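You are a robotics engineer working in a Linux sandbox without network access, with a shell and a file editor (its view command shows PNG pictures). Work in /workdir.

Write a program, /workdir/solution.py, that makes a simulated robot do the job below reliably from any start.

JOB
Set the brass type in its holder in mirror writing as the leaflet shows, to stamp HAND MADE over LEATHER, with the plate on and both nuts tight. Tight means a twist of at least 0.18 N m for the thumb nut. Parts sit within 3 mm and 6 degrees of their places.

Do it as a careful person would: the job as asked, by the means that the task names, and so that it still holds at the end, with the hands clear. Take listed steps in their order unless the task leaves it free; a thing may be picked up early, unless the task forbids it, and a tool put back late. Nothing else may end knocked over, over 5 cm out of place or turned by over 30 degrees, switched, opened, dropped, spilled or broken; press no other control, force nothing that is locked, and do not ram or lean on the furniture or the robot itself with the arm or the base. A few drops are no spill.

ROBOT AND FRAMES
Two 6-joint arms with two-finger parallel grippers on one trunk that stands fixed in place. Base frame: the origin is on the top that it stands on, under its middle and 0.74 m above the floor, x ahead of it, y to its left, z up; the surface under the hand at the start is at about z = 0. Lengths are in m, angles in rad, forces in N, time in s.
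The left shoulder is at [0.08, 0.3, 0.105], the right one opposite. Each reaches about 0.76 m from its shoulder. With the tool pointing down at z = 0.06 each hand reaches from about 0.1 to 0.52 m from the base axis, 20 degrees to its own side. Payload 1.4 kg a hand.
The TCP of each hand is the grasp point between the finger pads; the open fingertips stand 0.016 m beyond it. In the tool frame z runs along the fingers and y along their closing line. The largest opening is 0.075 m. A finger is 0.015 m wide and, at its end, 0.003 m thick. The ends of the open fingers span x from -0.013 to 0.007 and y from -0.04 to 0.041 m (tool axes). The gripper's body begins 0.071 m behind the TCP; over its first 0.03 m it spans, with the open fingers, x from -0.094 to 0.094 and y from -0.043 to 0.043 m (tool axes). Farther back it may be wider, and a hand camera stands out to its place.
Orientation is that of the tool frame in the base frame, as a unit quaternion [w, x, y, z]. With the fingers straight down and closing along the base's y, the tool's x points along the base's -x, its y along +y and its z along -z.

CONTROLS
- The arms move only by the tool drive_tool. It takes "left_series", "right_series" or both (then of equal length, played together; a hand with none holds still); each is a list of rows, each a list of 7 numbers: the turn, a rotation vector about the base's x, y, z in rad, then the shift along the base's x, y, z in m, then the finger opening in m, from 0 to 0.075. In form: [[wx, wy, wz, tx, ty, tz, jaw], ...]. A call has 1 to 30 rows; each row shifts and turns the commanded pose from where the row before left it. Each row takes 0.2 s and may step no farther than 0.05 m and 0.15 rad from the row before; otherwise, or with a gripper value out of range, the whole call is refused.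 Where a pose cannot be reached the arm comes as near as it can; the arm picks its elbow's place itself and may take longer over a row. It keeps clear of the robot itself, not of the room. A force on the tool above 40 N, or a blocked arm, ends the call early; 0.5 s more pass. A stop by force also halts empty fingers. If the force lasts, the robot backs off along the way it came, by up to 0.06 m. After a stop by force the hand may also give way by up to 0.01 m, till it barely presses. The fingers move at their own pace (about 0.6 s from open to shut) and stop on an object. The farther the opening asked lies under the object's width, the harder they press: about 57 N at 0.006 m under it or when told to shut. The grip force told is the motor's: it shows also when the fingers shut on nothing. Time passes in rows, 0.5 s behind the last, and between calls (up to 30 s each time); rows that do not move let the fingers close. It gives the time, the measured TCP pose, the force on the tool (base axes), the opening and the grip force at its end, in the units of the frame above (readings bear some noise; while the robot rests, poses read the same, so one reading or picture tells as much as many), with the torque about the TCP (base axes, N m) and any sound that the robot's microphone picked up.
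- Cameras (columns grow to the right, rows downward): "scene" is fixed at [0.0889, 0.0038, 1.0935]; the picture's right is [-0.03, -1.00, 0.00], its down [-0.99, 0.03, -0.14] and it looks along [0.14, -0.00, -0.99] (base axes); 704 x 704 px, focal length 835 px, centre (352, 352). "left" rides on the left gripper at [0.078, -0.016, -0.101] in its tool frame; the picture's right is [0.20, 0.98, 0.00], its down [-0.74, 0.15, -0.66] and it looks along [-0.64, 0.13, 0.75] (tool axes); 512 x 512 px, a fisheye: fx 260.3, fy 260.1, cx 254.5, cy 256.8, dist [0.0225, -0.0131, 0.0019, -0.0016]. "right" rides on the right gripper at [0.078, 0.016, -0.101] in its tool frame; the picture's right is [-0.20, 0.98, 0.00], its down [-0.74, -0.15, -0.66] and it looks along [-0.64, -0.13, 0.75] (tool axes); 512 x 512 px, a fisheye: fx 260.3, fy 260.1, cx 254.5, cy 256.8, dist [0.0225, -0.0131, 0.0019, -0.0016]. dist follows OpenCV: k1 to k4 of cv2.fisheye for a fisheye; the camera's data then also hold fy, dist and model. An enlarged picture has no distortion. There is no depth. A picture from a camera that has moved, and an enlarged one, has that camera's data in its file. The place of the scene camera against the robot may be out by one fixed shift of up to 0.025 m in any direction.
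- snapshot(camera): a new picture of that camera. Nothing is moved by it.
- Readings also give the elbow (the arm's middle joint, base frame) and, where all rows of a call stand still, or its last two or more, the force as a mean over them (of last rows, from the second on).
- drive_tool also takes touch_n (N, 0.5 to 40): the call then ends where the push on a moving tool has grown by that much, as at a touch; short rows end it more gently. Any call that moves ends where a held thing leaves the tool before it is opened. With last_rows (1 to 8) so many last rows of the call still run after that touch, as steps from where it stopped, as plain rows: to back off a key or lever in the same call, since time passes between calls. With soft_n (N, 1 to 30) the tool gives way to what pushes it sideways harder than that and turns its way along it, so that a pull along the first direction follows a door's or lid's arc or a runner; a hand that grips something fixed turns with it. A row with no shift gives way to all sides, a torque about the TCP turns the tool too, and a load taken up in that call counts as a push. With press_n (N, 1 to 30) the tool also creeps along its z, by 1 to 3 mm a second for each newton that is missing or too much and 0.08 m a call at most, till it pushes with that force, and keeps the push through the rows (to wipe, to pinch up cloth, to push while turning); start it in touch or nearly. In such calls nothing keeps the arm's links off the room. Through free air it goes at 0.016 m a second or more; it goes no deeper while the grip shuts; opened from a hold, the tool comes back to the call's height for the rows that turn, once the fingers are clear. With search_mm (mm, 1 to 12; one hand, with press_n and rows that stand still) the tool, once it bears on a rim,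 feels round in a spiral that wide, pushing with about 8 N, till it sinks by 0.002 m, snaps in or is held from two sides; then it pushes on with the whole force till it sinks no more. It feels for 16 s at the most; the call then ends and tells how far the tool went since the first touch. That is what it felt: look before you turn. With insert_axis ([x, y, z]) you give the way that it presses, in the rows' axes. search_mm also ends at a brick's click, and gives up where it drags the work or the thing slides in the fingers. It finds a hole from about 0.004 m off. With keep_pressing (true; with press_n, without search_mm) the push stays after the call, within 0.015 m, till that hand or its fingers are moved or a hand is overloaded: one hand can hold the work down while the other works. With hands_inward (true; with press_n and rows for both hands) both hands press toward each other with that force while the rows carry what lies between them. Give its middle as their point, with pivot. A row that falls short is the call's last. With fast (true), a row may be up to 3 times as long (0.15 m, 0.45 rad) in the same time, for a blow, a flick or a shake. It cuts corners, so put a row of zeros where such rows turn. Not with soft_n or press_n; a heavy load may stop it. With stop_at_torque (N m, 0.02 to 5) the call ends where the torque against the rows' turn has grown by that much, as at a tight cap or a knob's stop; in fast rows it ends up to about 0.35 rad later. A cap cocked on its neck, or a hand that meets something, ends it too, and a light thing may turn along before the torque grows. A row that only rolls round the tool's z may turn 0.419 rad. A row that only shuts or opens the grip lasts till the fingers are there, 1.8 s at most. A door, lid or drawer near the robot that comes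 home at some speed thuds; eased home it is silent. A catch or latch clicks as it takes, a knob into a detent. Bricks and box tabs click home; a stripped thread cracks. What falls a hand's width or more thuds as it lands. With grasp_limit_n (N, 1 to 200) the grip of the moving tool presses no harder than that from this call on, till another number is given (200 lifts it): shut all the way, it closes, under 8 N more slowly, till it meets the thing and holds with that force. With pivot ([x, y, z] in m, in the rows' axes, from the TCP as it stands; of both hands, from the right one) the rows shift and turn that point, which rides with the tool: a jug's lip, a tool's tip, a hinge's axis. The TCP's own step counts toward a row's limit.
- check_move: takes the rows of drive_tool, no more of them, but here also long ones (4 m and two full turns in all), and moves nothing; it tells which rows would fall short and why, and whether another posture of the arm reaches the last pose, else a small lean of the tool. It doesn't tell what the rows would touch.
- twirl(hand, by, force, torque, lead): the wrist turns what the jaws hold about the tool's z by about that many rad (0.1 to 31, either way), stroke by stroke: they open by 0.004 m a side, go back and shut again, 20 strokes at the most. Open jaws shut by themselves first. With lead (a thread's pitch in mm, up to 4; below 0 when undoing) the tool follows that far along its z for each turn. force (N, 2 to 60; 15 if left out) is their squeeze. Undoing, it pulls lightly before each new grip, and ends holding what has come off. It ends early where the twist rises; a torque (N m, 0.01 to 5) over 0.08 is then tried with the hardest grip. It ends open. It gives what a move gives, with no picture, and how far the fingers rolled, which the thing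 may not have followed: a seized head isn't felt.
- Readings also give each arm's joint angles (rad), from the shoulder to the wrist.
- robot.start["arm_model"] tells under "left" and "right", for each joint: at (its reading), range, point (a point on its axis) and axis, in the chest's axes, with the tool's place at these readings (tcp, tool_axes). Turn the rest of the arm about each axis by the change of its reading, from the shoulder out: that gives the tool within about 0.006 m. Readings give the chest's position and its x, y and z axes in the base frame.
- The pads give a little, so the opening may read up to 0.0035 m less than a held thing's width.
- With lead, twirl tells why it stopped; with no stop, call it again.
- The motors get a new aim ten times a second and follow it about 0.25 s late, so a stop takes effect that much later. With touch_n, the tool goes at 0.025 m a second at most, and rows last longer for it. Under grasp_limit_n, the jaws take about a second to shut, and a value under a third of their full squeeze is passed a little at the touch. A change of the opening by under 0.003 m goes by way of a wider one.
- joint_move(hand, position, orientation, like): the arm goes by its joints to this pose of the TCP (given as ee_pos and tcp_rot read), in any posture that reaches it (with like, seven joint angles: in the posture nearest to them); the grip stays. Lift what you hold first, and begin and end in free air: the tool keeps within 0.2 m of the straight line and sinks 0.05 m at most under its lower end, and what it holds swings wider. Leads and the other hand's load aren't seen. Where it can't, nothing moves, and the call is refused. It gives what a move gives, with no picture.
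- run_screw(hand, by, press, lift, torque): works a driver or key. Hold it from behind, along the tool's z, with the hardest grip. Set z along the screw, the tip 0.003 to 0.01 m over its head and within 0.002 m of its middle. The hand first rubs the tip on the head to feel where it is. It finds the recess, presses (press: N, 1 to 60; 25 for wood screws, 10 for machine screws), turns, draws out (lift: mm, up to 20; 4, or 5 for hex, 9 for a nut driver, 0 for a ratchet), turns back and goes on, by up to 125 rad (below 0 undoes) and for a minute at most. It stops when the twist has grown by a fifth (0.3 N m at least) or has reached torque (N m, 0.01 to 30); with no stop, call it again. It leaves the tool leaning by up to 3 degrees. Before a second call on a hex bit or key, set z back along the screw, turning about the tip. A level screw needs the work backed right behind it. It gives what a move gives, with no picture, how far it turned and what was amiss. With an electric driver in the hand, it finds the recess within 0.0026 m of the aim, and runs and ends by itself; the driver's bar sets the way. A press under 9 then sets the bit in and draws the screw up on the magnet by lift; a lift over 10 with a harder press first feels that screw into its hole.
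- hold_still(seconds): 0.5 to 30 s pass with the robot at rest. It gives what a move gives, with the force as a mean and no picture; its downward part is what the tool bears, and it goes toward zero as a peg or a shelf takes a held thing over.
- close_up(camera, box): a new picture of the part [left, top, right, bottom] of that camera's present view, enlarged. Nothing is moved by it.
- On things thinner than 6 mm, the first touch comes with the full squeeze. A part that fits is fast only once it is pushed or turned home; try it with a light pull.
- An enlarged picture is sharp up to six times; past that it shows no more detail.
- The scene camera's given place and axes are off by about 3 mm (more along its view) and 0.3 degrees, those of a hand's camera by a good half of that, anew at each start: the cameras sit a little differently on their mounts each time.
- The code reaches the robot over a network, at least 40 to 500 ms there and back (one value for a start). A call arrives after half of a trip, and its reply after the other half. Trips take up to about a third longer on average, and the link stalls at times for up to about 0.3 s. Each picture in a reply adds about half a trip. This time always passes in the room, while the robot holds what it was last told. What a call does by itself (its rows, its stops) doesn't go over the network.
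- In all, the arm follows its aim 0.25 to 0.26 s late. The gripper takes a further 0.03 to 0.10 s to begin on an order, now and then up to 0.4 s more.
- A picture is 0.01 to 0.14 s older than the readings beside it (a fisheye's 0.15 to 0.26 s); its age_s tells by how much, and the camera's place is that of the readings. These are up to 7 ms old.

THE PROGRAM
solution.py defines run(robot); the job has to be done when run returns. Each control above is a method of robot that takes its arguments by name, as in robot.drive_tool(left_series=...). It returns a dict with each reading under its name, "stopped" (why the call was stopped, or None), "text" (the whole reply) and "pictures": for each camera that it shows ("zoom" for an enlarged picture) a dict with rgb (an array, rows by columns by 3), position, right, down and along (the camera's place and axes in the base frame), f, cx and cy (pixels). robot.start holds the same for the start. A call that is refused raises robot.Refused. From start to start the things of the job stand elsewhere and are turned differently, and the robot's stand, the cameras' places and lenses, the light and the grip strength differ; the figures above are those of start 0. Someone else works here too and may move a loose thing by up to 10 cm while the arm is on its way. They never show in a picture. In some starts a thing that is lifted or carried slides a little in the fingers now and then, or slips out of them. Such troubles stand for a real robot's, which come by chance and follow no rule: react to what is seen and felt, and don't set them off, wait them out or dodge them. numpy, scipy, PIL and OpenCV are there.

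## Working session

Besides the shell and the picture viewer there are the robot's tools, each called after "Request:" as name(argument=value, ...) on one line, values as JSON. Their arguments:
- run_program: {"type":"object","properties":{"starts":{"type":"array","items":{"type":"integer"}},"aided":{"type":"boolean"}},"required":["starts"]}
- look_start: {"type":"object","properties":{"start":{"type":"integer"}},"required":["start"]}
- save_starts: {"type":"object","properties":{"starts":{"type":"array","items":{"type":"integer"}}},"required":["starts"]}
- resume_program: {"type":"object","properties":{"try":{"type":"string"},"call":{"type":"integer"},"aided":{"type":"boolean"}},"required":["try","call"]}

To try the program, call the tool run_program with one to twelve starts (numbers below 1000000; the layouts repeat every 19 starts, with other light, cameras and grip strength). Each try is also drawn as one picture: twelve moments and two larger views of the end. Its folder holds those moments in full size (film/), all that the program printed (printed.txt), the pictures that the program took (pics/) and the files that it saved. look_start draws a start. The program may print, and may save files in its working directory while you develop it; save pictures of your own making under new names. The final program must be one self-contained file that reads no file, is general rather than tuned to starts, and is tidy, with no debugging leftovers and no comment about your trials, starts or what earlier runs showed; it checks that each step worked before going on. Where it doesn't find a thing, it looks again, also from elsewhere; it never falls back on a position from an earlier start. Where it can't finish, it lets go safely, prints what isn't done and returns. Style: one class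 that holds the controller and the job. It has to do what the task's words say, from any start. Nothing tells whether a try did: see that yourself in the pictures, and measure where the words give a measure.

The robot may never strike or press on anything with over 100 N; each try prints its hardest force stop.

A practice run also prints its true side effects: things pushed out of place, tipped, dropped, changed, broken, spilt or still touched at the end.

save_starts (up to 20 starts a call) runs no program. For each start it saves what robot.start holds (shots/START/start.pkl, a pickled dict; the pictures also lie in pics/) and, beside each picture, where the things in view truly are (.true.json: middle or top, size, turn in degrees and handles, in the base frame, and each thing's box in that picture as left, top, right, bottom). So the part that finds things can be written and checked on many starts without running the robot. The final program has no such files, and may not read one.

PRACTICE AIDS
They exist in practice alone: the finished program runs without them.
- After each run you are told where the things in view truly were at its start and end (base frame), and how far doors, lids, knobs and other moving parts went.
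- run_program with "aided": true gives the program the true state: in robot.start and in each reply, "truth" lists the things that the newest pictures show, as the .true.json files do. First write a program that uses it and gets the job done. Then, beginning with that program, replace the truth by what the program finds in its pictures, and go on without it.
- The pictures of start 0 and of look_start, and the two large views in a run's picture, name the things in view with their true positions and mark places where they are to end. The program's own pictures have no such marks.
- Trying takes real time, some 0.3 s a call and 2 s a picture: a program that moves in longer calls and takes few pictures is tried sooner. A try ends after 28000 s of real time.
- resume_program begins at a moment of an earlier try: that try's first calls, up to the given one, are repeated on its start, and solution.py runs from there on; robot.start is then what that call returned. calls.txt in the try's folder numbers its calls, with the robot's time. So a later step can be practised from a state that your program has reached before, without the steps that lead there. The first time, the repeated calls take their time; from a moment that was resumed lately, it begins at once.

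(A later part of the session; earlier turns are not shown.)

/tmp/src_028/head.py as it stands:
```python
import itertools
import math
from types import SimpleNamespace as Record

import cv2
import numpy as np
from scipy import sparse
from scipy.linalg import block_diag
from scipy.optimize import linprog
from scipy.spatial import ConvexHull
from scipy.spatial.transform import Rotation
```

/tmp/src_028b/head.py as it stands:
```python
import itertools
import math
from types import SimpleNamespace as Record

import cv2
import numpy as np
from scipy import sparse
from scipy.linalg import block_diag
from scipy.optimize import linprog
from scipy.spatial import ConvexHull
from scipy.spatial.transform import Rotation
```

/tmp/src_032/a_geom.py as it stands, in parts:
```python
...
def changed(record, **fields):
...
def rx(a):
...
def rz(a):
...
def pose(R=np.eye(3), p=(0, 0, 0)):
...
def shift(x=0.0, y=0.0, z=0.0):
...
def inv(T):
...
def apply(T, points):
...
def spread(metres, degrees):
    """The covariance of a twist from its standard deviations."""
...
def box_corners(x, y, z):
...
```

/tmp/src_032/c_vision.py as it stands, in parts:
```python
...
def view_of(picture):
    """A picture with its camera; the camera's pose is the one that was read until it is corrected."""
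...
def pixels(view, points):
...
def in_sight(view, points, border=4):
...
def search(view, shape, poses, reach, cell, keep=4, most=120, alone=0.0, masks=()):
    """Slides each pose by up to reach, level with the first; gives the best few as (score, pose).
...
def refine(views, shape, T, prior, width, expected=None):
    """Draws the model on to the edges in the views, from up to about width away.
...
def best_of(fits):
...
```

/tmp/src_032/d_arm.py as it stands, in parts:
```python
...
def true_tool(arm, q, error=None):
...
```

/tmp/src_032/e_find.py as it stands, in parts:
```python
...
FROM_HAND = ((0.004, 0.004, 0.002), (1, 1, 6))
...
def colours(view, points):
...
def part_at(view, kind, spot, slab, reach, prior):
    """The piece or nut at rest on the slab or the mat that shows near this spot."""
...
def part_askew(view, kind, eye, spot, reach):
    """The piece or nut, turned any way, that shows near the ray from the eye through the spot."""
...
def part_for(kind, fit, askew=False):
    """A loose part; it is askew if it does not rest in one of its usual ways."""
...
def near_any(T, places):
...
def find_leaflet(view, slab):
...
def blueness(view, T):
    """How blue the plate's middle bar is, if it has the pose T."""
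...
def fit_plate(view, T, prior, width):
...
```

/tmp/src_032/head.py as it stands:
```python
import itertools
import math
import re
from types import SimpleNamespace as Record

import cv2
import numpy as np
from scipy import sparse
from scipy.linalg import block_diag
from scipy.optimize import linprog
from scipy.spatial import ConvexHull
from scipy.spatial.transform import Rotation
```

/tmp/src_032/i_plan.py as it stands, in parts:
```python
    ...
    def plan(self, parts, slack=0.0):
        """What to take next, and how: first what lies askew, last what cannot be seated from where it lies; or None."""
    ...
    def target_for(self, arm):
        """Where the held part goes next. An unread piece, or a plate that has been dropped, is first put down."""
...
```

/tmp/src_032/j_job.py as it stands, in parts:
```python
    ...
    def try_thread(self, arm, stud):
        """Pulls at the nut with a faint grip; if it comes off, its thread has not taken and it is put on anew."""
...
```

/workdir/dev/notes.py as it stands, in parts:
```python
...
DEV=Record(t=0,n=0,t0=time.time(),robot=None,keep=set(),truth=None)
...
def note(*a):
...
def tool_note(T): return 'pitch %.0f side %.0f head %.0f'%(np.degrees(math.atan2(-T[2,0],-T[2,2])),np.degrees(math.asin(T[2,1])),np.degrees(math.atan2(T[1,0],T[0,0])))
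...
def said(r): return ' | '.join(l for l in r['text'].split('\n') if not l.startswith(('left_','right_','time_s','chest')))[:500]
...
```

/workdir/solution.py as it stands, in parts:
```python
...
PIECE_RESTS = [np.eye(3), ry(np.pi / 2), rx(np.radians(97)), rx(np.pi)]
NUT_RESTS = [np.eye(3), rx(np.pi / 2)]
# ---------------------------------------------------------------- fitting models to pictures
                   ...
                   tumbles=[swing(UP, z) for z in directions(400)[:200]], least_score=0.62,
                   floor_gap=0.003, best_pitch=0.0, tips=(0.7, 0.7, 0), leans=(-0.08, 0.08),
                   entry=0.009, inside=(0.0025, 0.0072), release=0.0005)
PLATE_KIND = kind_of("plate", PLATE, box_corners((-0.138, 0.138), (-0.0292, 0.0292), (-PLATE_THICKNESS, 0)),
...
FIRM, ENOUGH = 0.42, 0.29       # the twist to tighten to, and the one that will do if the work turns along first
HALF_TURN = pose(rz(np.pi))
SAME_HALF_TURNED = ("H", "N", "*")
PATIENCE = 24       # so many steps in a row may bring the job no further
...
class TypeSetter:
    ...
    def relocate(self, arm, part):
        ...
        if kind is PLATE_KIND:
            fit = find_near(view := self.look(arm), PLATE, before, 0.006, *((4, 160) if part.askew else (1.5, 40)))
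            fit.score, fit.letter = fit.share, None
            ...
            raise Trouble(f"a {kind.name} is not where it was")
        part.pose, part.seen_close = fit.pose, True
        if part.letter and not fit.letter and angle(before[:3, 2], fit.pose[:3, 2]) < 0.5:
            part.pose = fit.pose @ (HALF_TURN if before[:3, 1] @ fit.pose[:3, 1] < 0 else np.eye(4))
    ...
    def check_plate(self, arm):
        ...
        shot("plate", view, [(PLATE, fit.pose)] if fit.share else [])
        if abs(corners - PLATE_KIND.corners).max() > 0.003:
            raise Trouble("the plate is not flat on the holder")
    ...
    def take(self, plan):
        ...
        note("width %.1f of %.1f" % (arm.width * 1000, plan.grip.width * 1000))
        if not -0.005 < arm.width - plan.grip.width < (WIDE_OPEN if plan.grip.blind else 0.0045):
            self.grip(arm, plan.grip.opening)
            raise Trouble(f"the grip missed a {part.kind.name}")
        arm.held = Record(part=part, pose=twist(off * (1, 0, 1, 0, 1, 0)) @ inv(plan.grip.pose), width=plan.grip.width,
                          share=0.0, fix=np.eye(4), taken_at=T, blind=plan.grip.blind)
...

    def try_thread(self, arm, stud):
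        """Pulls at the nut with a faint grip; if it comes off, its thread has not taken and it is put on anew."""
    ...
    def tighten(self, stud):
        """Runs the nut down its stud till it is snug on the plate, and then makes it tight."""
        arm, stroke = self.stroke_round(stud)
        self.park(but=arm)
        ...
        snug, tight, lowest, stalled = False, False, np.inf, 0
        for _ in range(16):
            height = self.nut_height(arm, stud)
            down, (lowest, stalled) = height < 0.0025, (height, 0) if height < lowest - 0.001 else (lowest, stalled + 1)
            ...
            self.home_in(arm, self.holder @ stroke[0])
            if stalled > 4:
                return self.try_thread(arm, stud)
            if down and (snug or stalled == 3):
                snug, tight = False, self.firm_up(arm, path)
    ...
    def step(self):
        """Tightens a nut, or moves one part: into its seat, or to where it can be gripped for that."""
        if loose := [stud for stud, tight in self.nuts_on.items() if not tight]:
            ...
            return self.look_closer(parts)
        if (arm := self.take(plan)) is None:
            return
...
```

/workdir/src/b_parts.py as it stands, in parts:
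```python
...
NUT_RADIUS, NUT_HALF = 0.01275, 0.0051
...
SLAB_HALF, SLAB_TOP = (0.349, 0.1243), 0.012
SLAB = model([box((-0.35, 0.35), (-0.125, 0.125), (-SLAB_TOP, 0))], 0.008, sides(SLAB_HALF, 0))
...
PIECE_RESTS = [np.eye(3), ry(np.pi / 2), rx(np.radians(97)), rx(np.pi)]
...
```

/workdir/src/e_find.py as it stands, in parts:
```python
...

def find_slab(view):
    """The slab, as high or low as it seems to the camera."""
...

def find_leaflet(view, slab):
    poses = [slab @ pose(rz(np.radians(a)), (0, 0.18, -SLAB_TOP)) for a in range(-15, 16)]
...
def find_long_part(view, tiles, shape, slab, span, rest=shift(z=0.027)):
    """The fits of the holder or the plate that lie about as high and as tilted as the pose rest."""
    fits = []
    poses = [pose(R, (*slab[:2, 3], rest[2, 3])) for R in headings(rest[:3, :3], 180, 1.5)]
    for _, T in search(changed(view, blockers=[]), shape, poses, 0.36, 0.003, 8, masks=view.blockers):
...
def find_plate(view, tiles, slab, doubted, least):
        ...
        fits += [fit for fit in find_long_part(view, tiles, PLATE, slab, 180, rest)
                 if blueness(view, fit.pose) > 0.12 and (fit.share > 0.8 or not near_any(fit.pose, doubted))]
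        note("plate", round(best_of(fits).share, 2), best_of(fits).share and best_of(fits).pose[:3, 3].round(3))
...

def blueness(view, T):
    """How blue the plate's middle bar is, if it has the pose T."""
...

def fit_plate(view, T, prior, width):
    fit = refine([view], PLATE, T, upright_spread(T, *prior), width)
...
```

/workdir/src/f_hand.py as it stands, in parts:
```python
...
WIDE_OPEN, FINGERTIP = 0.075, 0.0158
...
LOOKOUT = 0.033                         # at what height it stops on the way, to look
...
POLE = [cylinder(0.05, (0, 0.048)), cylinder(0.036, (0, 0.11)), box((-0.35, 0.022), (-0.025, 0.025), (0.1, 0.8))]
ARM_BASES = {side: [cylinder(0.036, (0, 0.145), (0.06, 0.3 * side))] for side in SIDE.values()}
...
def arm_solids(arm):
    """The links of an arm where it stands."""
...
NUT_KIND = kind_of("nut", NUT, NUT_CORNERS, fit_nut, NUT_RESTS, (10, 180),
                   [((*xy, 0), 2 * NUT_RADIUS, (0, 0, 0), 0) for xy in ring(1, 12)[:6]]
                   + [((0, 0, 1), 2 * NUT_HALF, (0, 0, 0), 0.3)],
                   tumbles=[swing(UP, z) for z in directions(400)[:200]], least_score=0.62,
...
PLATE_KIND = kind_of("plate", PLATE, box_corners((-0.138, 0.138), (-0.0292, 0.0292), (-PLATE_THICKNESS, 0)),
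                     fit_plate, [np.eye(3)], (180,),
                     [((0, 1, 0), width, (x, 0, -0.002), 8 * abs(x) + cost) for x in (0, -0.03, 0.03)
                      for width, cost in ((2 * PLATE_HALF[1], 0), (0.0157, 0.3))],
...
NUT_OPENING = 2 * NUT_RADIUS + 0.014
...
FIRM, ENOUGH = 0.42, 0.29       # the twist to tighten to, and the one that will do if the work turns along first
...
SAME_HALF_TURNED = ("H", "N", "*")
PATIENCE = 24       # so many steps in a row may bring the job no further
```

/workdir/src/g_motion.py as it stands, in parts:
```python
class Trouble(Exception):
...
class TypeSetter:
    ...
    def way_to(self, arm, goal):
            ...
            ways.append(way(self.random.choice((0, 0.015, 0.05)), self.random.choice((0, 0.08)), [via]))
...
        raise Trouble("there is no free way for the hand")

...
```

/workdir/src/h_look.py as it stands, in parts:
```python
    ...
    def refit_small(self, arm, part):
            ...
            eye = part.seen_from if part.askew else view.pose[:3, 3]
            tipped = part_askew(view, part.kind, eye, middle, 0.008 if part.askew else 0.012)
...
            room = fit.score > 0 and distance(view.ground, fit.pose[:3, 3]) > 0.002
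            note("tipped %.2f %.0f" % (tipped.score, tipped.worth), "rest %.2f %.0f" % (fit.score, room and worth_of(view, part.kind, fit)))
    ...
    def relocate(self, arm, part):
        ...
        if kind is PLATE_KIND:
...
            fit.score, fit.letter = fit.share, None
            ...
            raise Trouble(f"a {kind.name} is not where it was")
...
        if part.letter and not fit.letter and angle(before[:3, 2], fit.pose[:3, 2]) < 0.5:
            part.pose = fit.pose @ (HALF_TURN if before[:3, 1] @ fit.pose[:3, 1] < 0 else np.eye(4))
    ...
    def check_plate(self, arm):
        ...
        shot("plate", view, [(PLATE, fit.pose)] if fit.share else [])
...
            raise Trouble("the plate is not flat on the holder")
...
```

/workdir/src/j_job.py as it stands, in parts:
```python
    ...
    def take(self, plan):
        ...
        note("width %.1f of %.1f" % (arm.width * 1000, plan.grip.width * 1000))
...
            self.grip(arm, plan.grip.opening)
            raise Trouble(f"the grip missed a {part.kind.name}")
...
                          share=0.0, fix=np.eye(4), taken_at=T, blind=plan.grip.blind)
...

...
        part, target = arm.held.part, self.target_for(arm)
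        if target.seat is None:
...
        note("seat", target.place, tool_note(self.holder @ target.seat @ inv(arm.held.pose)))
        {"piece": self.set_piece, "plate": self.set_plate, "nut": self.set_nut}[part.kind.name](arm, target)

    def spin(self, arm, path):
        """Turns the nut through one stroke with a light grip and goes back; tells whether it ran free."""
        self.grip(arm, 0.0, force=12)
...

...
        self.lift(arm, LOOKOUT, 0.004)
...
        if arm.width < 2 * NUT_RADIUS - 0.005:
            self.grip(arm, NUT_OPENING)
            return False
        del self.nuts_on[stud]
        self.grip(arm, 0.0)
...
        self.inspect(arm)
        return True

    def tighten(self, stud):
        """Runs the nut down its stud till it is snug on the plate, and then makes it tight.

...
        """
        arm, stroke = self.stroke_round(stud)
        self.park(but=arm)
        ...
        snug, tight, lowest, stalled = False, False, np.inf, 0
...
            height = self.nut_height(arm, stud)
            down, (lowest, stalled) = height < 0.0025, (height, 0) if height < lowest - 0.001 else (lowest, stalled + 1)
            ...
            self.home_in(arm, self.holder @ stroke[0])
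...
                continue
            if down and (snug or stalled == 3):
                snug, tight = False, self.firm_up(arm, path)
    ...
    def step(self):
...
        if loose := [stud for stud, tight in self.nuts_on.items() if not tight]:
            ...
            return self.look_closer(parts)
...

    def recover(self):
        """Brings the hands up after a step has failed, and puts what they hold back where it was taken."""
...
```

```bash
cd /workdir; cat > /tmp/e33.py <<'EOF'
import sys; sys.path.insert(0,'tools')
from ed import *
sub('b_parts', "NUT_RESTS = [np.eye(3), rx(np.pi / 2)]", "NUT_RESTS = [np.eye(3), rx(np.pi / 2), rx(np.pi)]")
sub('f_hand', """tips=(0.7, 0.7, 0), leans=(-0.08, 0.08),
                   entry=0.009, inside=(0.0025, 0.0072)""", """tips=(0.7, 0.7, 0.27), leans=(-0.08, 0.08),
                   entry=0.009, inside=(-0.004, 0.0072)""",
    "HALF_TURN = pose(rz(np.pi))\n", "HALF_TURN, OVERTURN = pose(rz(np.pi)), pose(rx(np.pi))\nBAR_TO_RIM = 0.037      # how wide the plate is with one finger in a window\n")
sub('g_motion', """        raise Trouble("there is no free way for the hand")""", """        self.shunned.append((arm.name, goal))
        raise Trouble("there is no free way for the hand")""")
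sub('h_look', """            tipped = part_askew(view, part.kind, eye, middle, 0.008 if part.askew else 0.012)
""", """            tipped = part_askew(view, part.kind, eye, middle, 0.008 if part.askew else 0.012)
            if tipped.worth:
                fit = max(fit, part_at(view, part.kind, tipped.pose[:3, 3], self.slab, 0.004, FROM_HAND), key=lambda fit: fit.score)
""",
"PLATE, before, 0.006, *((4, 160) if part.askew else (1.5, 40)))", "PLATE, before, *((0.012, 4, 160) if part.askew else (0.006, 1.5, 40)))",
"""        part.pose, part.seen_close = fit.pose, True
""", """        overturned = kind is NUT_KIND and before[:3, 2] @ fit.pose[:3, 2] < -0.5
        part.pose, part.seen_close = fit.pose @ OVERTURN if overturned else fit.pose, True
""",
"if abs(corners - PLATE_KIND.corners).max() > 0.003:", "if abs(corners - PLATE_KIND.corners).max() > 0.005:")
sub('j_job', """        if not -0.005 < arm.width - plan.grip.width < (WIDE_OPEN if plan.grip.blind else 0.0045):
""", """        width = plan.grip.width
        if part is self.plate and -0.005 < arm.width - BAR_TO_RIM < 0.002:
            width, part.askew = BAR_TO_RIM, True
        if not -0.005 < arm.width - width < (WIDE_OPEN if plan.grip.blind else 0.0045):
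""", "@ inv(plan.grip.pose), width=plan.grip.width,", "@ inv(plan.grip.pose), width=width,")
between('j_job', "    def try_thread(self, arm, stud):", "    def tighten(self, stud):", '''    def comes_off(self, arm, stud, upside_down):
        """Pulls at the nut with a faint grip; tells whether its thread has not taken, so that the hand now holds it."""
        T, in_hand = true_tool(arm, arm.aim), inv(NUT_GRIP) @ (OVERTURN if upside_down else np.eye(4))
        self.grip(arm, 0.0, force=1.5)
        note("faint %.1f" % (arm.width * 1000), said(DEV.last), DEV.last[arm.name + "_finger_force"])
        self.lift(arm, LOOKOUT, 0.004)
        self.grip(arm, 0.0, force=1.5)
        note("pulled %.1f" % (arm.width * 1000), said(DEV.last), DEV.last[arm.name + "_finger_force"])
        if arm.width < 2 * NUT_RADIUS - 0.005:
            self.grip(arm, NUT_OPENING)
            return False
        del self.nuts_on[stud]
        self.grip(arm, 0.0)
        self.parts.append(part_for(NUT_KIND, Record(pose=T @ in_hand, letter=None)))
        arm.held = Record(part=self.parts[-1], pose=in_hand, width=2 * NUT_RADIUS, share=0.0, fix=np.eye(4), taken_at=T, blind=False)
        self.inspect(arm)
        return True

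''')
sub('j_job', """        \"\"\"Runs the nut down its stud till it is snug on the plate, and then makes it tight.\"\"\"
""", """        \"\"\"Runs the nut down its stud till it is snug on the plate, and then makes it tight.

        A nut whose thread does not take is put on anew; the other way up, if it has slid all the way down.
        \"\"\"
""", "        for _ in range(16):\n            height = self.nut_height", "        for attempt in range(16):\n            height = self.nut_height",
"""            if stalled > 4:
                return self.try_thread(arm, stud)
            if down""", """            if stalled == 5 or down and attempt == 0:
                if self.comes_off(arm, stud, upside_down=down):
                    return self.deliver(arm)
                continue
            if down""")
between('j_job', "    def spin(self, arm, path):", "        \"\"\"Turns the nut through one stroke", '''    def deliver(self, arm):
        """Brings the held part into its seat, or to where it can be gripped for that."""
        part, target = arm.held.part, self.target_for(arm)
        if target.seat is None:
            return self.put_down(arm, target)
        note("seat", target.place, tool_note(self.holder @ target.seat @ inv(arm.held.pose)))
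        {"piece": self.set_piece, "plate": self.set_plate, "nut": self.set_nut}[part.kind.name](arm, target)

    def spin(self, arm, path):
''')
between('j_job', "        if (arm := self.take(plan)) is None:", "    def recover(self):", '''        if arm := self.take(plan):
            self.deliver(arm)

''')
sub('j_job', "Tightens a nut, or moves one part: into its seat, or to where it can be gripped for that.", "Tightens a nut, or moves one part.")
EOF
cp -r src /tmp/src_032; python3 /tmp/e33.py; diff -r /tmp/src_032 src | head -150
```

```text
diff -r /tmp/src_032/b_parts.py src/b_parts.py
87c87
< NUT_RESTS = [np.eye(3), rx(np.pi / 2)]
---
> NUT_RESTS = [np.eye(3), rx(np.pi / 2), rx(np.pi)]
diff -r /tmp/src_032/f_hand.py src/f_hand.py
146,147c146,147
<                    floor_gap=0.003, best_pitch=0.0, tips=(0.7, 0.7, 0), leans=(-0.08, 0.08),
<                    entry=0.009, inside=(0.0025, 0.0072), release=0.0005)
---
>                    floor_gap=0.003, best_pitch=0.0, tips=(0.7, 0.7, 0.27), leans=(-0.08, 0.08),
>                    entry=0.009, inside=(-0.004, 0.0072), release=0.0005)
184c184,185
< HALF_TURN = pose(rz(np.pi))
---
> HALF_TURN, OVERTURN = pose(rz(np.pi)), pose(rx(np.pi))
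> BAR_TO_RIM = 0.037      # how wide the plate is with one finger in a window
diff -r /tmp/src_032/g_motion.py src/g_motion.py
189a190
>         self.shunned.append((arm.name, goal))
diff -r /tmp/src_032/h_look.py src/h_look.py
309a310,311
>             if tipped.worth:
>                 fit = max(fit, part_at(view, part.kind, tipped.pose[:3, 3], self.slab, 0.004, FROM_HAND), key=lambda fit: fit.score)
320c322
<             fit = find_near(view := self.look(arm), PLATE, before, 0.006, *((4, 160) if part.askew else (1.5, 40)))
---
>             fit = find_near(view := self.look(arm), PLATE, before, *((0.012, 4, 160) if part.askew else (0.006, 1.5, 40)))
331c333,334
<         part.pose, part.seen_close = fit.pose, True
---
>         overturned = kind is NUT_KIND and before[:3, 2] @ fit.pose[:3, 2] < -0.5
>         part.pose, part.seen_close = fit.pose @ OVERTURN if overturned else fit.pose, True
473c476
<         if abs(corners - PLATE_KIND.corners).max() > 0.003:
---
>         if abs(corners - PLATE_KIND.corners).max() > 0.005:
diff -r /tmp/src_032/j_job.py src/j_job.py
30c30,33
<         if not -0.005 < arm.width - plan.grip.width < (WIDE_OPEN if plan.grip.blind else 0.0045):
---
>         width = plan.grip.width
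>         if part is self.plate and -0.005 < arm.width - BAR_TO_RIM < 0.002:
>             width, part.askew = BAR_TO_RIM, True
>         if not -0.005 < arm.width - width < (WIDE_OPEN if plan.grip.blind else 0.0045):
33c36
<         arm.held = Record(part=part, pose=twist(off * (1, 0, 1, 0, 1, 0)) @ inv(plan.grip.pose), width=plan.grip.width,
---
>         arm.held = Record(part=part, pose=twist(off * (1, 0, 1, 0, 1, 0)) @ inv(plan.grip.pose), width=width,
171a175,182
>     def deliver(self, arm):
>         """Brings the held part into its seat, or to where it can be gripped for that."""
>         part, target = arm.held.part, self.target_for(arm)
>         if target.seat is None:
>             return self.put_down(arm, target)
>         note("seat", target.place, tool_note(self.holder @ target.seat @ inv(arm.held.pose)))
>         {"piece": self.set_piece, "plate": self.set_plate, "nut": self.set_nut}[part.kind.name](arm, target)
> 
207,210c218,222
<     def try_thread(self, arm, stud):
<         """Pulls at the nut with a faint grip; if it comes off, its thread has not taken and it is put on anew."""
<         T = true_tool(arm, arm.aim)
<         self.grip(arm, 0.0, force=3)
---
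>     def comes_off(self, arm, stud, upside_down):
>         """Pulls at the nut with a faint grip; tells whether its thread has not taken, so that the hand now holds it."""
>         T, in_hand = true_tool(arm, arm.aim), inv(NUT_GRIP) @ (OVERTURN if upside_down else np.eye(4))
>         self.grip(arm, 0.0, force=1.5)
>         note("faint %.1f" % (arm.width * 1000), said(DEV.last), DEV.last[arm.name + "_finger_force"])
212,213c224,225
<         self.grip(arm, 0.0)
<         note("pulled %.1f" % (arm.width * 1000))
---
>         self.grip(arm, 0.0, force=1.5)
>         note("pulled %.1f" % (arm.width * 1000), said(DEV.last), DEV.last[arm.name + "_finger_force"])
215c227,228
<             return self.grip(arm, NUT_OPENING)
---
>             self.grip(arm, NUT_OPENING)
>             return False
217,218c230,232
<         arm.held = Record(part=part_for(NUT_KIND, Record(pose=T @ inv(NUT_GRIP), letter=None)), pose=inv(NUT_GRIP),
<                           width=2 * NUT_RADIUS, share=0.0, fix=np.eye(4), taken_at=T, blind=False)
---
>         self.grip(arm, 0.0)
>         self.parts.append(part_for(NUT_KIND, Record(pose=T @ in_hand, letter=None)))
>         arm.held = Record(part=self.parts[-1], pose=in_hand, width=2 * NUT_RADIUS, share=0.0, fix=np.eye(4), taken_at=T, blind=False)
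220c234
<         self.set_nut(arm, Record(place=stud, seat=inv(self.holder) @ T @ inv(NUT_GRIP)))
---
>         return True
223c237,240
<         """Runs the nut down its stud till it is snug on the plate, and then makes it tight."""
---
>         """Runs the nut down its stud till it is snug on the plate, and then makes it tight.
> 
>         A nut whose thread does not take is put on anew; the other way up, if it has slid all the way down.
>         """
228c245
<         for _ in range(16):
---
>         for attempt in range(16):
237,238c254,257
<             if stalled > 4:
<                 return self.try_thread(arm, stud)
---
>             if stalled == 5 or down and attempt == 0:
>                 if self.comes_off(arm, stud, upside_down=down):
>                     return self.deliver(arm)
>                 continue
268c287
<         """Tightens a nut, or moves one part: into its seat, or to where it can be gripped for that."""
---
>         """Tightens a nut, or moves one part."""
275,282c294,295
<         if (arm := self.take(plan)) is None:
<             return
<         part, target = arm.held.part, self.target_for(arm)
<         if target.seat is None:
<             self.put_down(arm, target)
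<         else:
<             note("seat", target.place, tool_note(self.holder @ target.seat @ inv(arm.held.pose)))
<             {"piece": self.set_piece, "plate": self.set_plate, "nut": self.set_nut}[part.kind.name](arm, target)
---
>         if arm := self.take(plan):
>             self.deliver(arm)
```

```bash
cd /workdir; ls runs/032_start64/pics | head -8; ls shots/107 shots/107/pics; cat tools/u.py; cat > /tmp/fs1.py <<'EOF'
exec(open('/workdir/tools/lib.py').read())
import re
def first_scene(run):
    f=sorted(glob.glob('runs/%s/pics/*scene*.png'%run))
    return f
for r in ['032_start64','032_start47','032_start107','032_start118','032_start71']:
    print(r, first_scene(r)[:3])
EOF
python3 /tmp/fs1.py
```

```text
000_left.json
000_left.png
000_right.json
000_right.png
000_scene.json
000_scene.png
002_scene.json
002_scene.png
shots/107:
pics
start.pkl

shots/107/pics:
000_left.json
000_left.png
000_left.true.json
000_right.json
000_right.png
000_right.true.json
000_scene.json
000_scene.png
000_scene.true.json
import json, cv2, numpy as np, pickle, sys
sys.path.insert(0,'/workdir'); sys.path.insert(0,'/workdir/tools')
from mont import mont
np.set_printoptions(precision=4,suppress=True,linewidth=170)
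def load(f):
    c=json.load(open(f[:-4]+'.json'))
    c={k:(np.array(v) if isinstance(v,list) else v) for k,v in c.items()}
    c['rgb']=cv2.imread(f)[:,:,::-1].copy(); return c
def proj(c,P):
    d=np.atleast_2d(P)-c['position']; x,y,z=d@c['right'],d@c['down'],d@c['along']
    if 'dist' in c:
        r=np.hypot(x,y)+1e-12; t=np.arctan2(r,z); k=c['dist']; td=t*(1+k[0]*t**2+k[1]*t**4+k[2]*t**6+k[3]*t**8)
        return np.c_[c['cx']+c['f']*td*x/r,c['cy']+c['fy']*td*y/r]
    return np.c_[c['cx']+c['f']*x/z,c['cy']+c['f']*y/z]
def rect(c,ctr,half,res,ax=(0,-1,0),ay=(-1,0,0)):
    u=np.arange(-half[0],half[0],res); v=np.arange(-half[1],half[1],res); U,V=np.meshgrid(u,v)
    P=np.array(ctr)+U.reshape(-1,1)*np.array(ax)+V.reshape(-1,1)*np.array(ay)
    m=proj(c,P).astype(np.float32).reshape(*U.shape,2)
    return cv2.remap(c['rgb'],m[...,0],m[...,1],cv2.INTER_CUBIC)
032_start64 ['runs/032_start64/pics/000_scene.png', 'runs/032_start64/pics/002_scene.png', 'runs/032_start64/pics/013_scene.png']
032_start47 ['runs/032_start47/pics/000_scene.png', 'runs/032_start47/pics/002_scene.png', 'runs/032_start47/pics/138_scene.png']
032_start107 ['runs/032_start107/pics/000_scene.png', 'runs/032_start107/pics/002_scene.png', 'runs/032_start107/pics/121_scene.png']
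032_start118 ['runs/032_start118/pics/000_scene.png', 'runs/032_start118/pics/002_scene.png', 'runs/032_start118/pics/095_scene.png']
032_start71 ['runs/032_start71/pics/000_scene.png', 'runs/032_start71/pics/002_scene.png', 'runs/032_start71/pics/076_scene.png']
```

```bash
cd /workdir; cat > /tmp/fs1.py <<'EOF'
exec(open('/workdir/tools/lib.py').read())
import re
# one first parked scene picture for each start number tried so far
files={}
for f in sorted(glob.glob('runs/0[123]?_start*/pics/002_scene.png')):
    files[int(re.search(r'start(\d+)',f)[1])]=f
print(sorted(files))
def find_slab2(view,keep=8):
    poses = [pose(rz(np.radians(a)), (0.33, 0, SLAB_TOP + dz)) for dz in (0, -0.015, 0.015) for a in range(-110, -69)]
    return [(sc,refine([view], SLAB, T, spread(0.015, (0.1, 0.1, 2)), 0.006)) for sc, T in search(view, SLAB, poses, 0.25, 0.004,keep)]
ims=[]
for s,f in files.items():
    if s not in (64,47,107,118,71,20,24): continue
    v=view_of(load(f)); t=time.time(); fits=find_slab2(v)
    print(s,v.pose[:3,3].round(2),'%.1fs'%(time.time()-t))
    for sc,fit in fits:
        pts=apply(fit.pose,box_corners(np.linspace(-.33,.33,23),np.linspace(-.11,.11,9),(0,))); pts=pts[in_sight(v,pts)]
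        c=np.median(colours(v,pts),axis=0)
        print('   %.2f %.2f'%(sc,fit.share),fit.count,fit.pose[:3,3].round(3),'%.0f'%np.degrees(math.atan2(fit.pose[1,0],fit.pose[0,0])),c)
    im=np.ascontiguousarray(v.rgb[:,:,::-1]).copy()
    for p in pixels(v,apply(best_of([f for _,f in fits]).pose,SLAB.points)): cv2.circle(im,tuple(np.round(p).astype(int)),1,(0,0,255),-1)
    ims.append(label(im,s))
cv2.imwrite('/tmp/o.jpg',np.vstack([np.hstack([cv2.resize(i,(440,440)) for i in (ims+ims)[k:k+4]]) for k in (0,4)]))
EOF
python3 /tmp/fs1.py
```

```text
[0, 2, 4, 5, 13, 19, 20, 21, 22, 24, 26, 32, 34, 42, 44, 46, 47, 48, 49, 50, 52, 54, 56, 58, 64, 70, 71, 72, 107, 118]
20 [-0.03 -0.08  1.  ] 0.2s
   0.75 1.00 236 [0.304 0.057 0.009] -90 [111.8587 127.6642 157.7473]
   0.53 0.74 236 [0.301 0.057 0.01 ] -90 [110.1435 126.2925 154.9978]
   0.52 0.66 236 [0.299 0.057 0.01 ] -89 [110.55   126.3934 154.8936]
   0.38 0.43 236 [0.29  0.055 0.01 ] -92 [110.5943 127.388  153.1419]
   0.38 0.45 236 [0.29  0.058 0.008] -87 [111.2226 127.4298 153.4388]
   0.36 0.38 236 [0.333 0.058 0.028] -83 [105.7518 122.9613 148.946 ]
   0.36 0.41 236 [0.329 0.054 0.027] -97 [106.0003 122.2931 149.0882]
   0.34 0.42 236 [0.343 0.057 0.012] -81 [105.9597 123.2927 149.6579]
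24 [0.07 0.14 1.01] 0.2s
   0.69 0.99 236 [ 0.362 -0.033  0.023] -90 [105.2522 115.1432 129.7881]
   0.54 0.98 236 [ 0.362 -0.033  0.022] -90 [105.2522 115.1452 129.7881]
   0.51 0.77 236 [ 0.359 -0.033  0.023] -90 [105.423  114.4933 129.2545]
   0.49 0.63 236 [ 0.363 -0.028 -0.01 ] -89 [104.5807 114.4965 127.6049]
   0.48 0.74 236 [ 0.358 -0.033  0.024] -89 [104.3794 113.7143 128.6791]
   0.46 0.56 236 [ 0.364 -0.027 -0.007] -92 [105.9627 115.6995 128.5613]
   0.38 0.53 236 [ 0.347 -0.03   0.025] -87 [103.7094 114.5222 126.5804]
   0.36 0.52 236 [ 0.349 -0.032  0.028] -94 [103.7125 113.7492 126.2806]
47 [-0.17  0.59  0.4 ] 0.2s
   0.48 0.78 232 [ 0.355 -0.023  0.03 ] -90 [ 99.3628 105.3384 114.2737]
   0.38 0.70 230 [ 0.355 -0.017  0.029] -90 [ 98.6385 104.328  113.3639]
   0.36 0.53 236 [ 0.209 -0.186  0.   ] -83 [ 78.9573 112.9687 105.3014]
   0.36 0.49 236 [ 0.205 -0.26  -0.006] -70 [ 77.3915 110.8617 102.7053]
   0.35 0.46 224 [ 0.378 -0.019  0.029] -94 [ 98.0083 103.9087 112.9646]
   0.34 0.41 236 [ 0.224 -0.205 -0.006] -80 [ 79.5601 112.5617 105.7085]
   0.34 0.46 236 [ 0.236 -0.245 -0.002] -77 [ 79.9985 111.8825 105.6168]
   0.34 0.44 232 [ 0.391 -0.041  0.   ] -92 [100.1917 105.3636 114.8235]
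107 [ 0.01 -0.93  0.42] 0.2s
   0.70 0.98 236 [ 0.357 -0.164  0.032] -89 [121.9988 130.4314 140.1915]
   0.59 0.62 236 [ 0.119 -0.143  0.01 ] -91 [ 92.7177 119.6729 103.6183]
   0.57 0.65 236 [ 0.12  -0.073 -0.   ] -91 [ 95.2097 126.1729 107.1036]
   0.57 0.59 236 [ 0.124 -0.117 -0.006] -89 [ 93.4205 121.3801 102.6881]
   0.57 0.73 236 [ 0.353 -0.165  0.033] -89 [123.3544 131.513  140.4629]
   0.55 0.61 236 [ 0.374 -0.127 -0.003] -89 [122.8423 130.8049 141.9241]
   0.52 0.66 236 [ 0.12  -0.036 -0.003] -91 [ 96.0339 125.6868 105.4252]
   0.52 0.52 236 [ 0.367 -0.153  0.016] -92 [121.7101 130.3163 140.275 ]
118 [0.06 0.74 0.37] 0.2s
   0.66 0.91 236 [ 0.35  -0.085  0.029] -90 [134.9208 146.3888 170.4549]
   0.61 0.96 236 [ 0.359 -0.11   0.022] -90 [133.0195 144.5396 167.5149]
   0.55 0.72 236 [ 0.364 -0.148 -0.004] -90 [137.4885 149.1549 175.3361]
   0.50 0.67 236 [ 0.358 -0.107  0.014] -88 [135.4509 146.0602 169.7927]
   0.49 0.71 236 [ 0.361 -0.105  0.015] -92 [132.7323 143.4053 168.4232]
   0.47 0.56 236 [ 0.377 -0.136 -0.005] -87 [135.6556 147.0735 170.7405]
   0.46 0.58 236 [ 0.376 -0.132  0.002] -93 [133.6069 144.9882 169.7637]
   0.44 0.59 236 [ 0.413 -0.129 -0.003] -79 [126.4242 139.7592 166.2192]
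64 [-0.52  0.92  0.36] 0.2s
   0.44 0.82 236 [ 0.071  0.132 -0.003] -90 [ 92.733  146.9991 144.7488]
   0.40 0.77 226 [0.067 0.031 0.001] -90 [ 93.5465 148.8983 146.371 ]
   0.32 0.75 234 [0.065 0.156 0.   ] -90 [ 92.1224 146.9295 142.0332]
   0.31 0.45 211 [ 0.201 -0.231  0.025] -70 [ 80.6394  99.7054 117.1474]
   0.30 0.65 236 [0.341 0.005 0.025] -90 [112.4008 129.7009 150.7121]
   0.30 0.51 216 [ 0.092  0.012 -0.004] -101 [ 88.0632 134.0424 129.7354]
   0.30 0.49 215 [ 0.138 -0.229  0.028] -72 [64.7262 86.7359 95.0835]
   0.29 0.61 236 [ 0.329 -0.036  0.031] -89 [110.5596 129.65   148.0023]
71 [0.02 0.04 1.02] 0.2s
   0.72 0.91 236 [ 0.267 -0.1    0.029] -90 [139.0154 158.0879 188.8256]
   0.60 0.98 236 [ 0.27  -0.099  0.021] -90 [138.9065 158.0416 187.1516]
   0.53 0.65 236 [ 0.26  -0.099  0.022] -92 [139.5052 158.59   187.7979]
   0.50 0.65 236 [ 0.271 -0.094  0.004] -91 [140.6985 160.5449 190.3396]
   0.48 0.58 236 [ 0.271 -0.113 -0.007] -89 [141.0995 160.385  190.4704]
   0.45 0.76 236 [ 0.265 -0.099  0.024] -89 [140.8394 159.1024 189.3641]
   0.43 0.52 236 [ 0.268 -0.094 -0.003] -88 [140.7722 159.8094 188.7478]
   0.41 0.56 236 [ 0.262 -0.095 -0.005] -93 [140.9075 160.4632 187.6517]
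```

View /tmp/o.jpg

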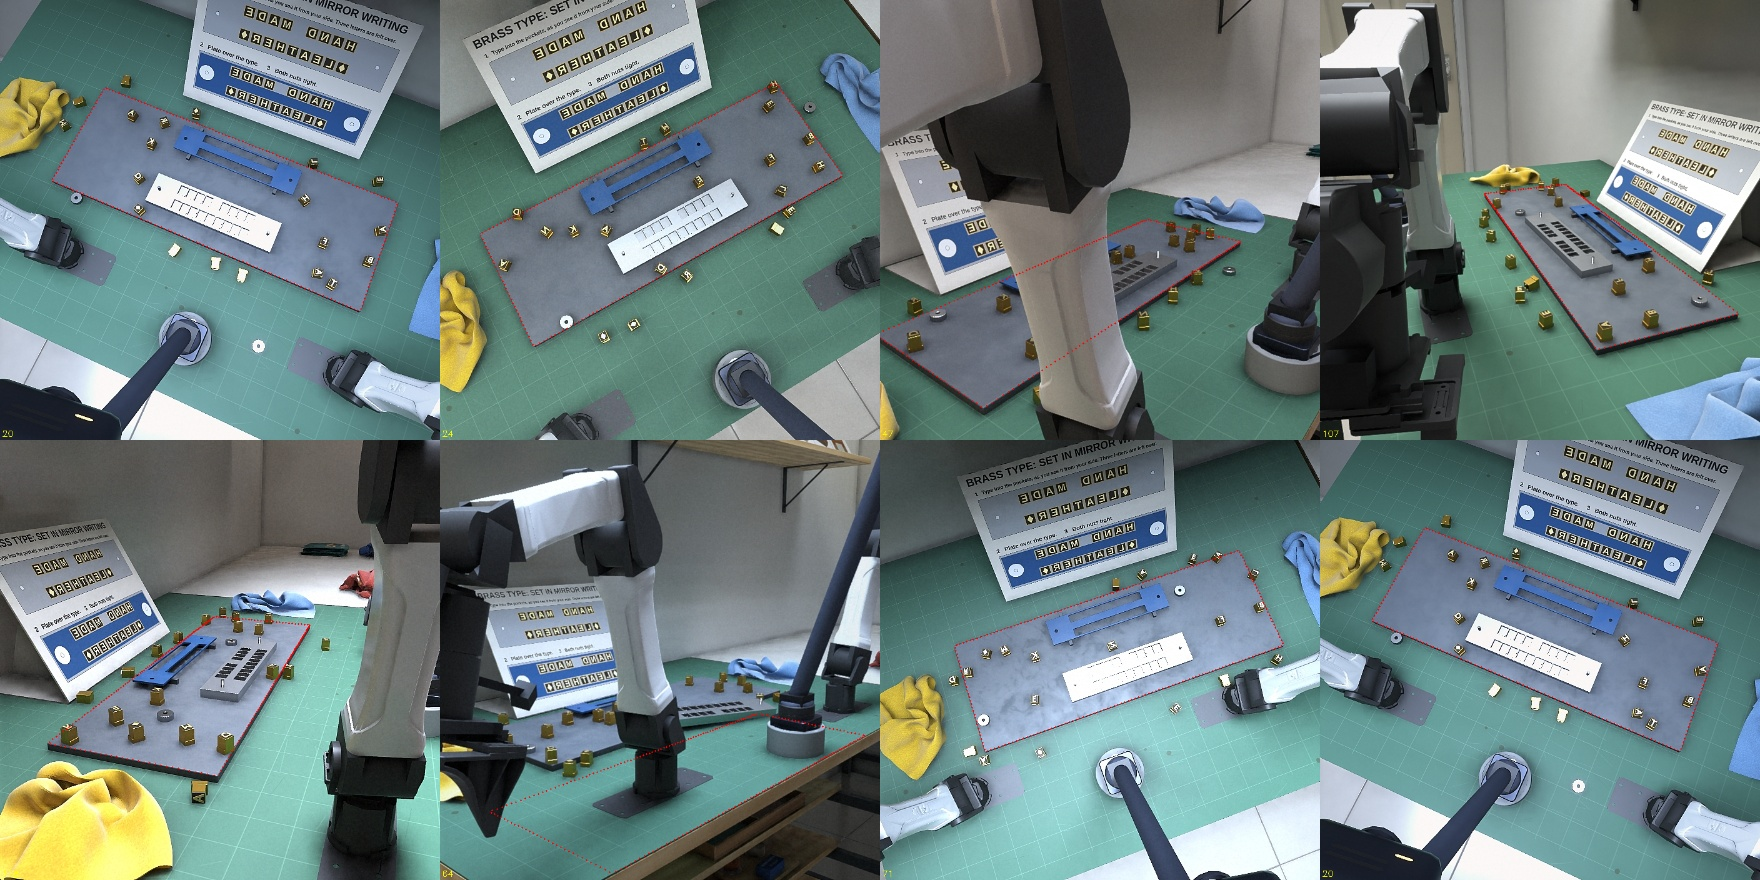

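```bash
cd /workdir; cat > /tmp/e34.py <<'EOF'
import sys; sys.path.insert(0,'tools')
from ed import *
between('e_find', "def find_slab(view):", "def find_leaflet(", '''def tint_of(view, points, mix):
    """The usual share of a mix of red, green and blue in the colours at these points."""
    shades = colours(view, points)
    return float(np.median(shades @ mix / (shades.sum(1) + 40)))


def find_slab(view):
    """The slab, as high or low as it seems to the camera; unlike the mat it is not green."""
    poses = [pose(rz(np.radians(a)), (0.33, 0, SLAB_TOP + dz)) for dz in (0, -0.015, 0.015) for a in range(-110, -69)]
    fits = [refine([view], SLAB, T, spread(0.015, (0.1, 0.1, 2)), 0.006)
            for _, T in search(changed(view, blockers=[]), SLAB, poses, 0.2, 0.004, 12, masks=view.blockers)]
    top = box_corners(np.linspace(-0.33, 0.33, 23), np.linspace(-0.11, 0.11, 9), (0,))
    return best_of(fit for fit in fits if fit.count > 80 and tint_of(view, apply(fit.pose, top), (-1, 2, -1)) < 0.06)


''')
between('e_find', "def blueness(view, T):", "def fit_plate(", "")
sub('e_find', """    fits = []
    for rest in (shift(z=0.027), shift(z=0.045)""", """    fits, middle_bar = [], box_corners(np.linspace(-0.1, 0.1, 15), (0,), (0,))
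    for rest in (shift(z=0.027), shift(z=0.045)""",
"""                 if blueness(view, fit.pose) > 0.12 and (fit.share > 0.8 or not near_any(fit.pose, doubted))]""",
"""                 if tint_of(view, apply(fit.pose, middle_bar), (-1, 0, 1)) > 0.12
                 and (fit.share > 0.8 or not near_any(fit.pose, doubted))]""")
EOF
python3 /tmp/e34.py; cat > /tmp/fs2.py <<'EOF'
exec(open('/workdir/tools/lib.py').read())
files={}
for f in sorted(glob.glob('runs/0[123]?_start*/pics/002_scene.png')):
    files[int(re.search(r'start(\d+)',f)[1])]=f
arms=[Record(side=s) for s in (1,-1)]
for a in arms: a.q=TypeSetter.parking(a)
B=[s for a in arms for s in arm_solids(a)]+[s for x in ARM_BASES.values() for s in x]+POLE[:-1]
for s,f in sorted(files.items()):
    v=view_of(load(f)); a=find_slab(v); v.blockers=B; t=time.time(); fit=find_slab(v)
    l=find_leaflet(v,pose(fit.pose[:3,:3],fit.pose[:3,3]))
    print(s,v.pose[:3,3].round(2),'%.1fs'%(time.time()-t),'%.2f %.2f'%(a.share,fit.share),fit.count,fit.pose[:3,3].round(3),((a.pose-fit.pose)[:3,3]*1000).round(0),'%.0f'%np.degrees(math.atan2(fit.pose[1,0],fit.pose[0,0])),'leaf %.2f %d'%(l.share,l.count),(inv(fit.pose)@l.pose)[:3,3].round(3))
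EOF
python3 /tmp/fs2.py
```

```text
0 [0.09 0.   1.09] 0.6s 0.99 0.99 236 [ 0.352 -0.104  0.019] [0. 0. 0.] -90 leaf 0.88 277 [-0.001  0.176 -0.01 ]
2 [-0.04  0.03  1.02] 0.6s 1.00 1.00 236 [0.346 0.006 0.016] [0. 0. 0.] -90 leaf 0.96 309 [-0.     0.177 -0.011]
4 [0.04 0.16 0.99] 0.6s 0.99 0.99 232 [ 0.354 -0.102  0.018] [0. 0. 0.] -90 leaf 0.88 389 [-0.004  0.19  -0.011]
5 [0.1  0.11 1.02] 0.6s 0.99 0.99 236 [ 0.375 -0.031  0.022] [0. 0. 0.] -90 leaf 0.95 335 [ 0.011  0.189 -0.011]
13 [-0.29 -0.63  1.09] 0.6s 0.92 0.94 210 [ 0.357 -0.018  0.021] [ 0.  0. -0.] -91 leaf 0.86 412 [-0.012  0.183 -0.014]
19 [-0.21 -0.08  1.38] 0.6s 1.00 1.00 236 [ 0.364 -0.079  0.019] [0. 0. 0.] -90 leaf 1.00 412 [ 0.     0.177 -0.011]
20 [-0.03 -0.08  1.  ] 0.6s 1.00 1.00 236 [0.304 0.057 0.009] [0. 0. 0.] -90 leaf 1.00 349 [ 0.031  0.189 -0.01 ]
21 [-0.06  0.02  1.01] 0.6s 1.00 1.00 236 [0.352 0.014 0.02 ] [0. 0. 0.] -90 leaf 0.88 291 [ 0.     0.177 -0.011]
22 [-0.09 -0.02  1.06] 0.6s 0.98 0.98 221 [ 0.268 -0.152  0.024] [ 0.  0. -0.] -90 leaf 0.97 412 [ 0.03   0.186 -0.01 ]
24 [0.07 0.14 1.01] 0.6s 0.99 0.99 236 [ 0.362 -0.033  0.023] [0. 0. 0.] -90 leaf 1.00 344 [ 0.012  0.191 -0.01 ]
26 [-0.18  0.67  1.09] 0.9s 0.92 0.92 236 [0.364 0.001 0.023] [0. 0. 0.] -90 leaf 0.93 394 [ 0.004  0.175 -0.013]
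32 [-0.08  0.06  1.  ] 0.6s 0.96 0.96 236 [ 0.357 -0.015  0.029] [0. 0. 0.] -91 leaf 0.93 309 [-0.009  0.18  -0.011]
34 [-0.21 -0.23  1.32] 0.6s 0.99 0.99 223 [ 0.292 -0.053  0.012] [-0. -0.  0.] -90 leaf 1.00 412 [ 0.002  0.175 -0.011]
42 [ 0.13 -0.1   1.04] 0.6s 1.00 1.00 236 [ 0.359 -0.1    0.023] [0. 0. 0.] -90 leaf 1.00 401 [-0.004  0.187 -0.01 ]
44 [-0.07 -0.    1.  ] 0.6s 0.99 0.99 236 [0.303 0.003 0.014] [0. 0. 0.] -90 leaf 0.90 286 [-0.     0.177 -0.011]
46 [0.02 0.   1.03] 0.6s 0.99 0.99 236 [0.345 0.009 0.023] [0. 0. 0.] -90 leaf 1.00 354 [ 0.012  0.178 -0.01 ]Traceback (most recent call last):
  File "/tmp/fs2.py", line 11, in <module>
    print(s,v.pose[:3,3].round(2),'%.1fs'%(time.time()-t),'%.2f %.2f'%(a.share,fit.share),fit.count,fit.pose[:3,3].round(3),((a.pose-fit.pose)[:3,3]*1000).round(0),'%.0f'%np.degrees(math.atan2(fit.pose[1,0],fit.pose[0,0])),'leaf %.2f %d'%(l.share,l.count),(inv(fit.pose)@l.pose)[:3,3].round(3))
                                                                                                                                                                                                                                                       ^^^^^^^
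AttributeError: 'types.SimpleNamespace' object has no attribute 'count'
```

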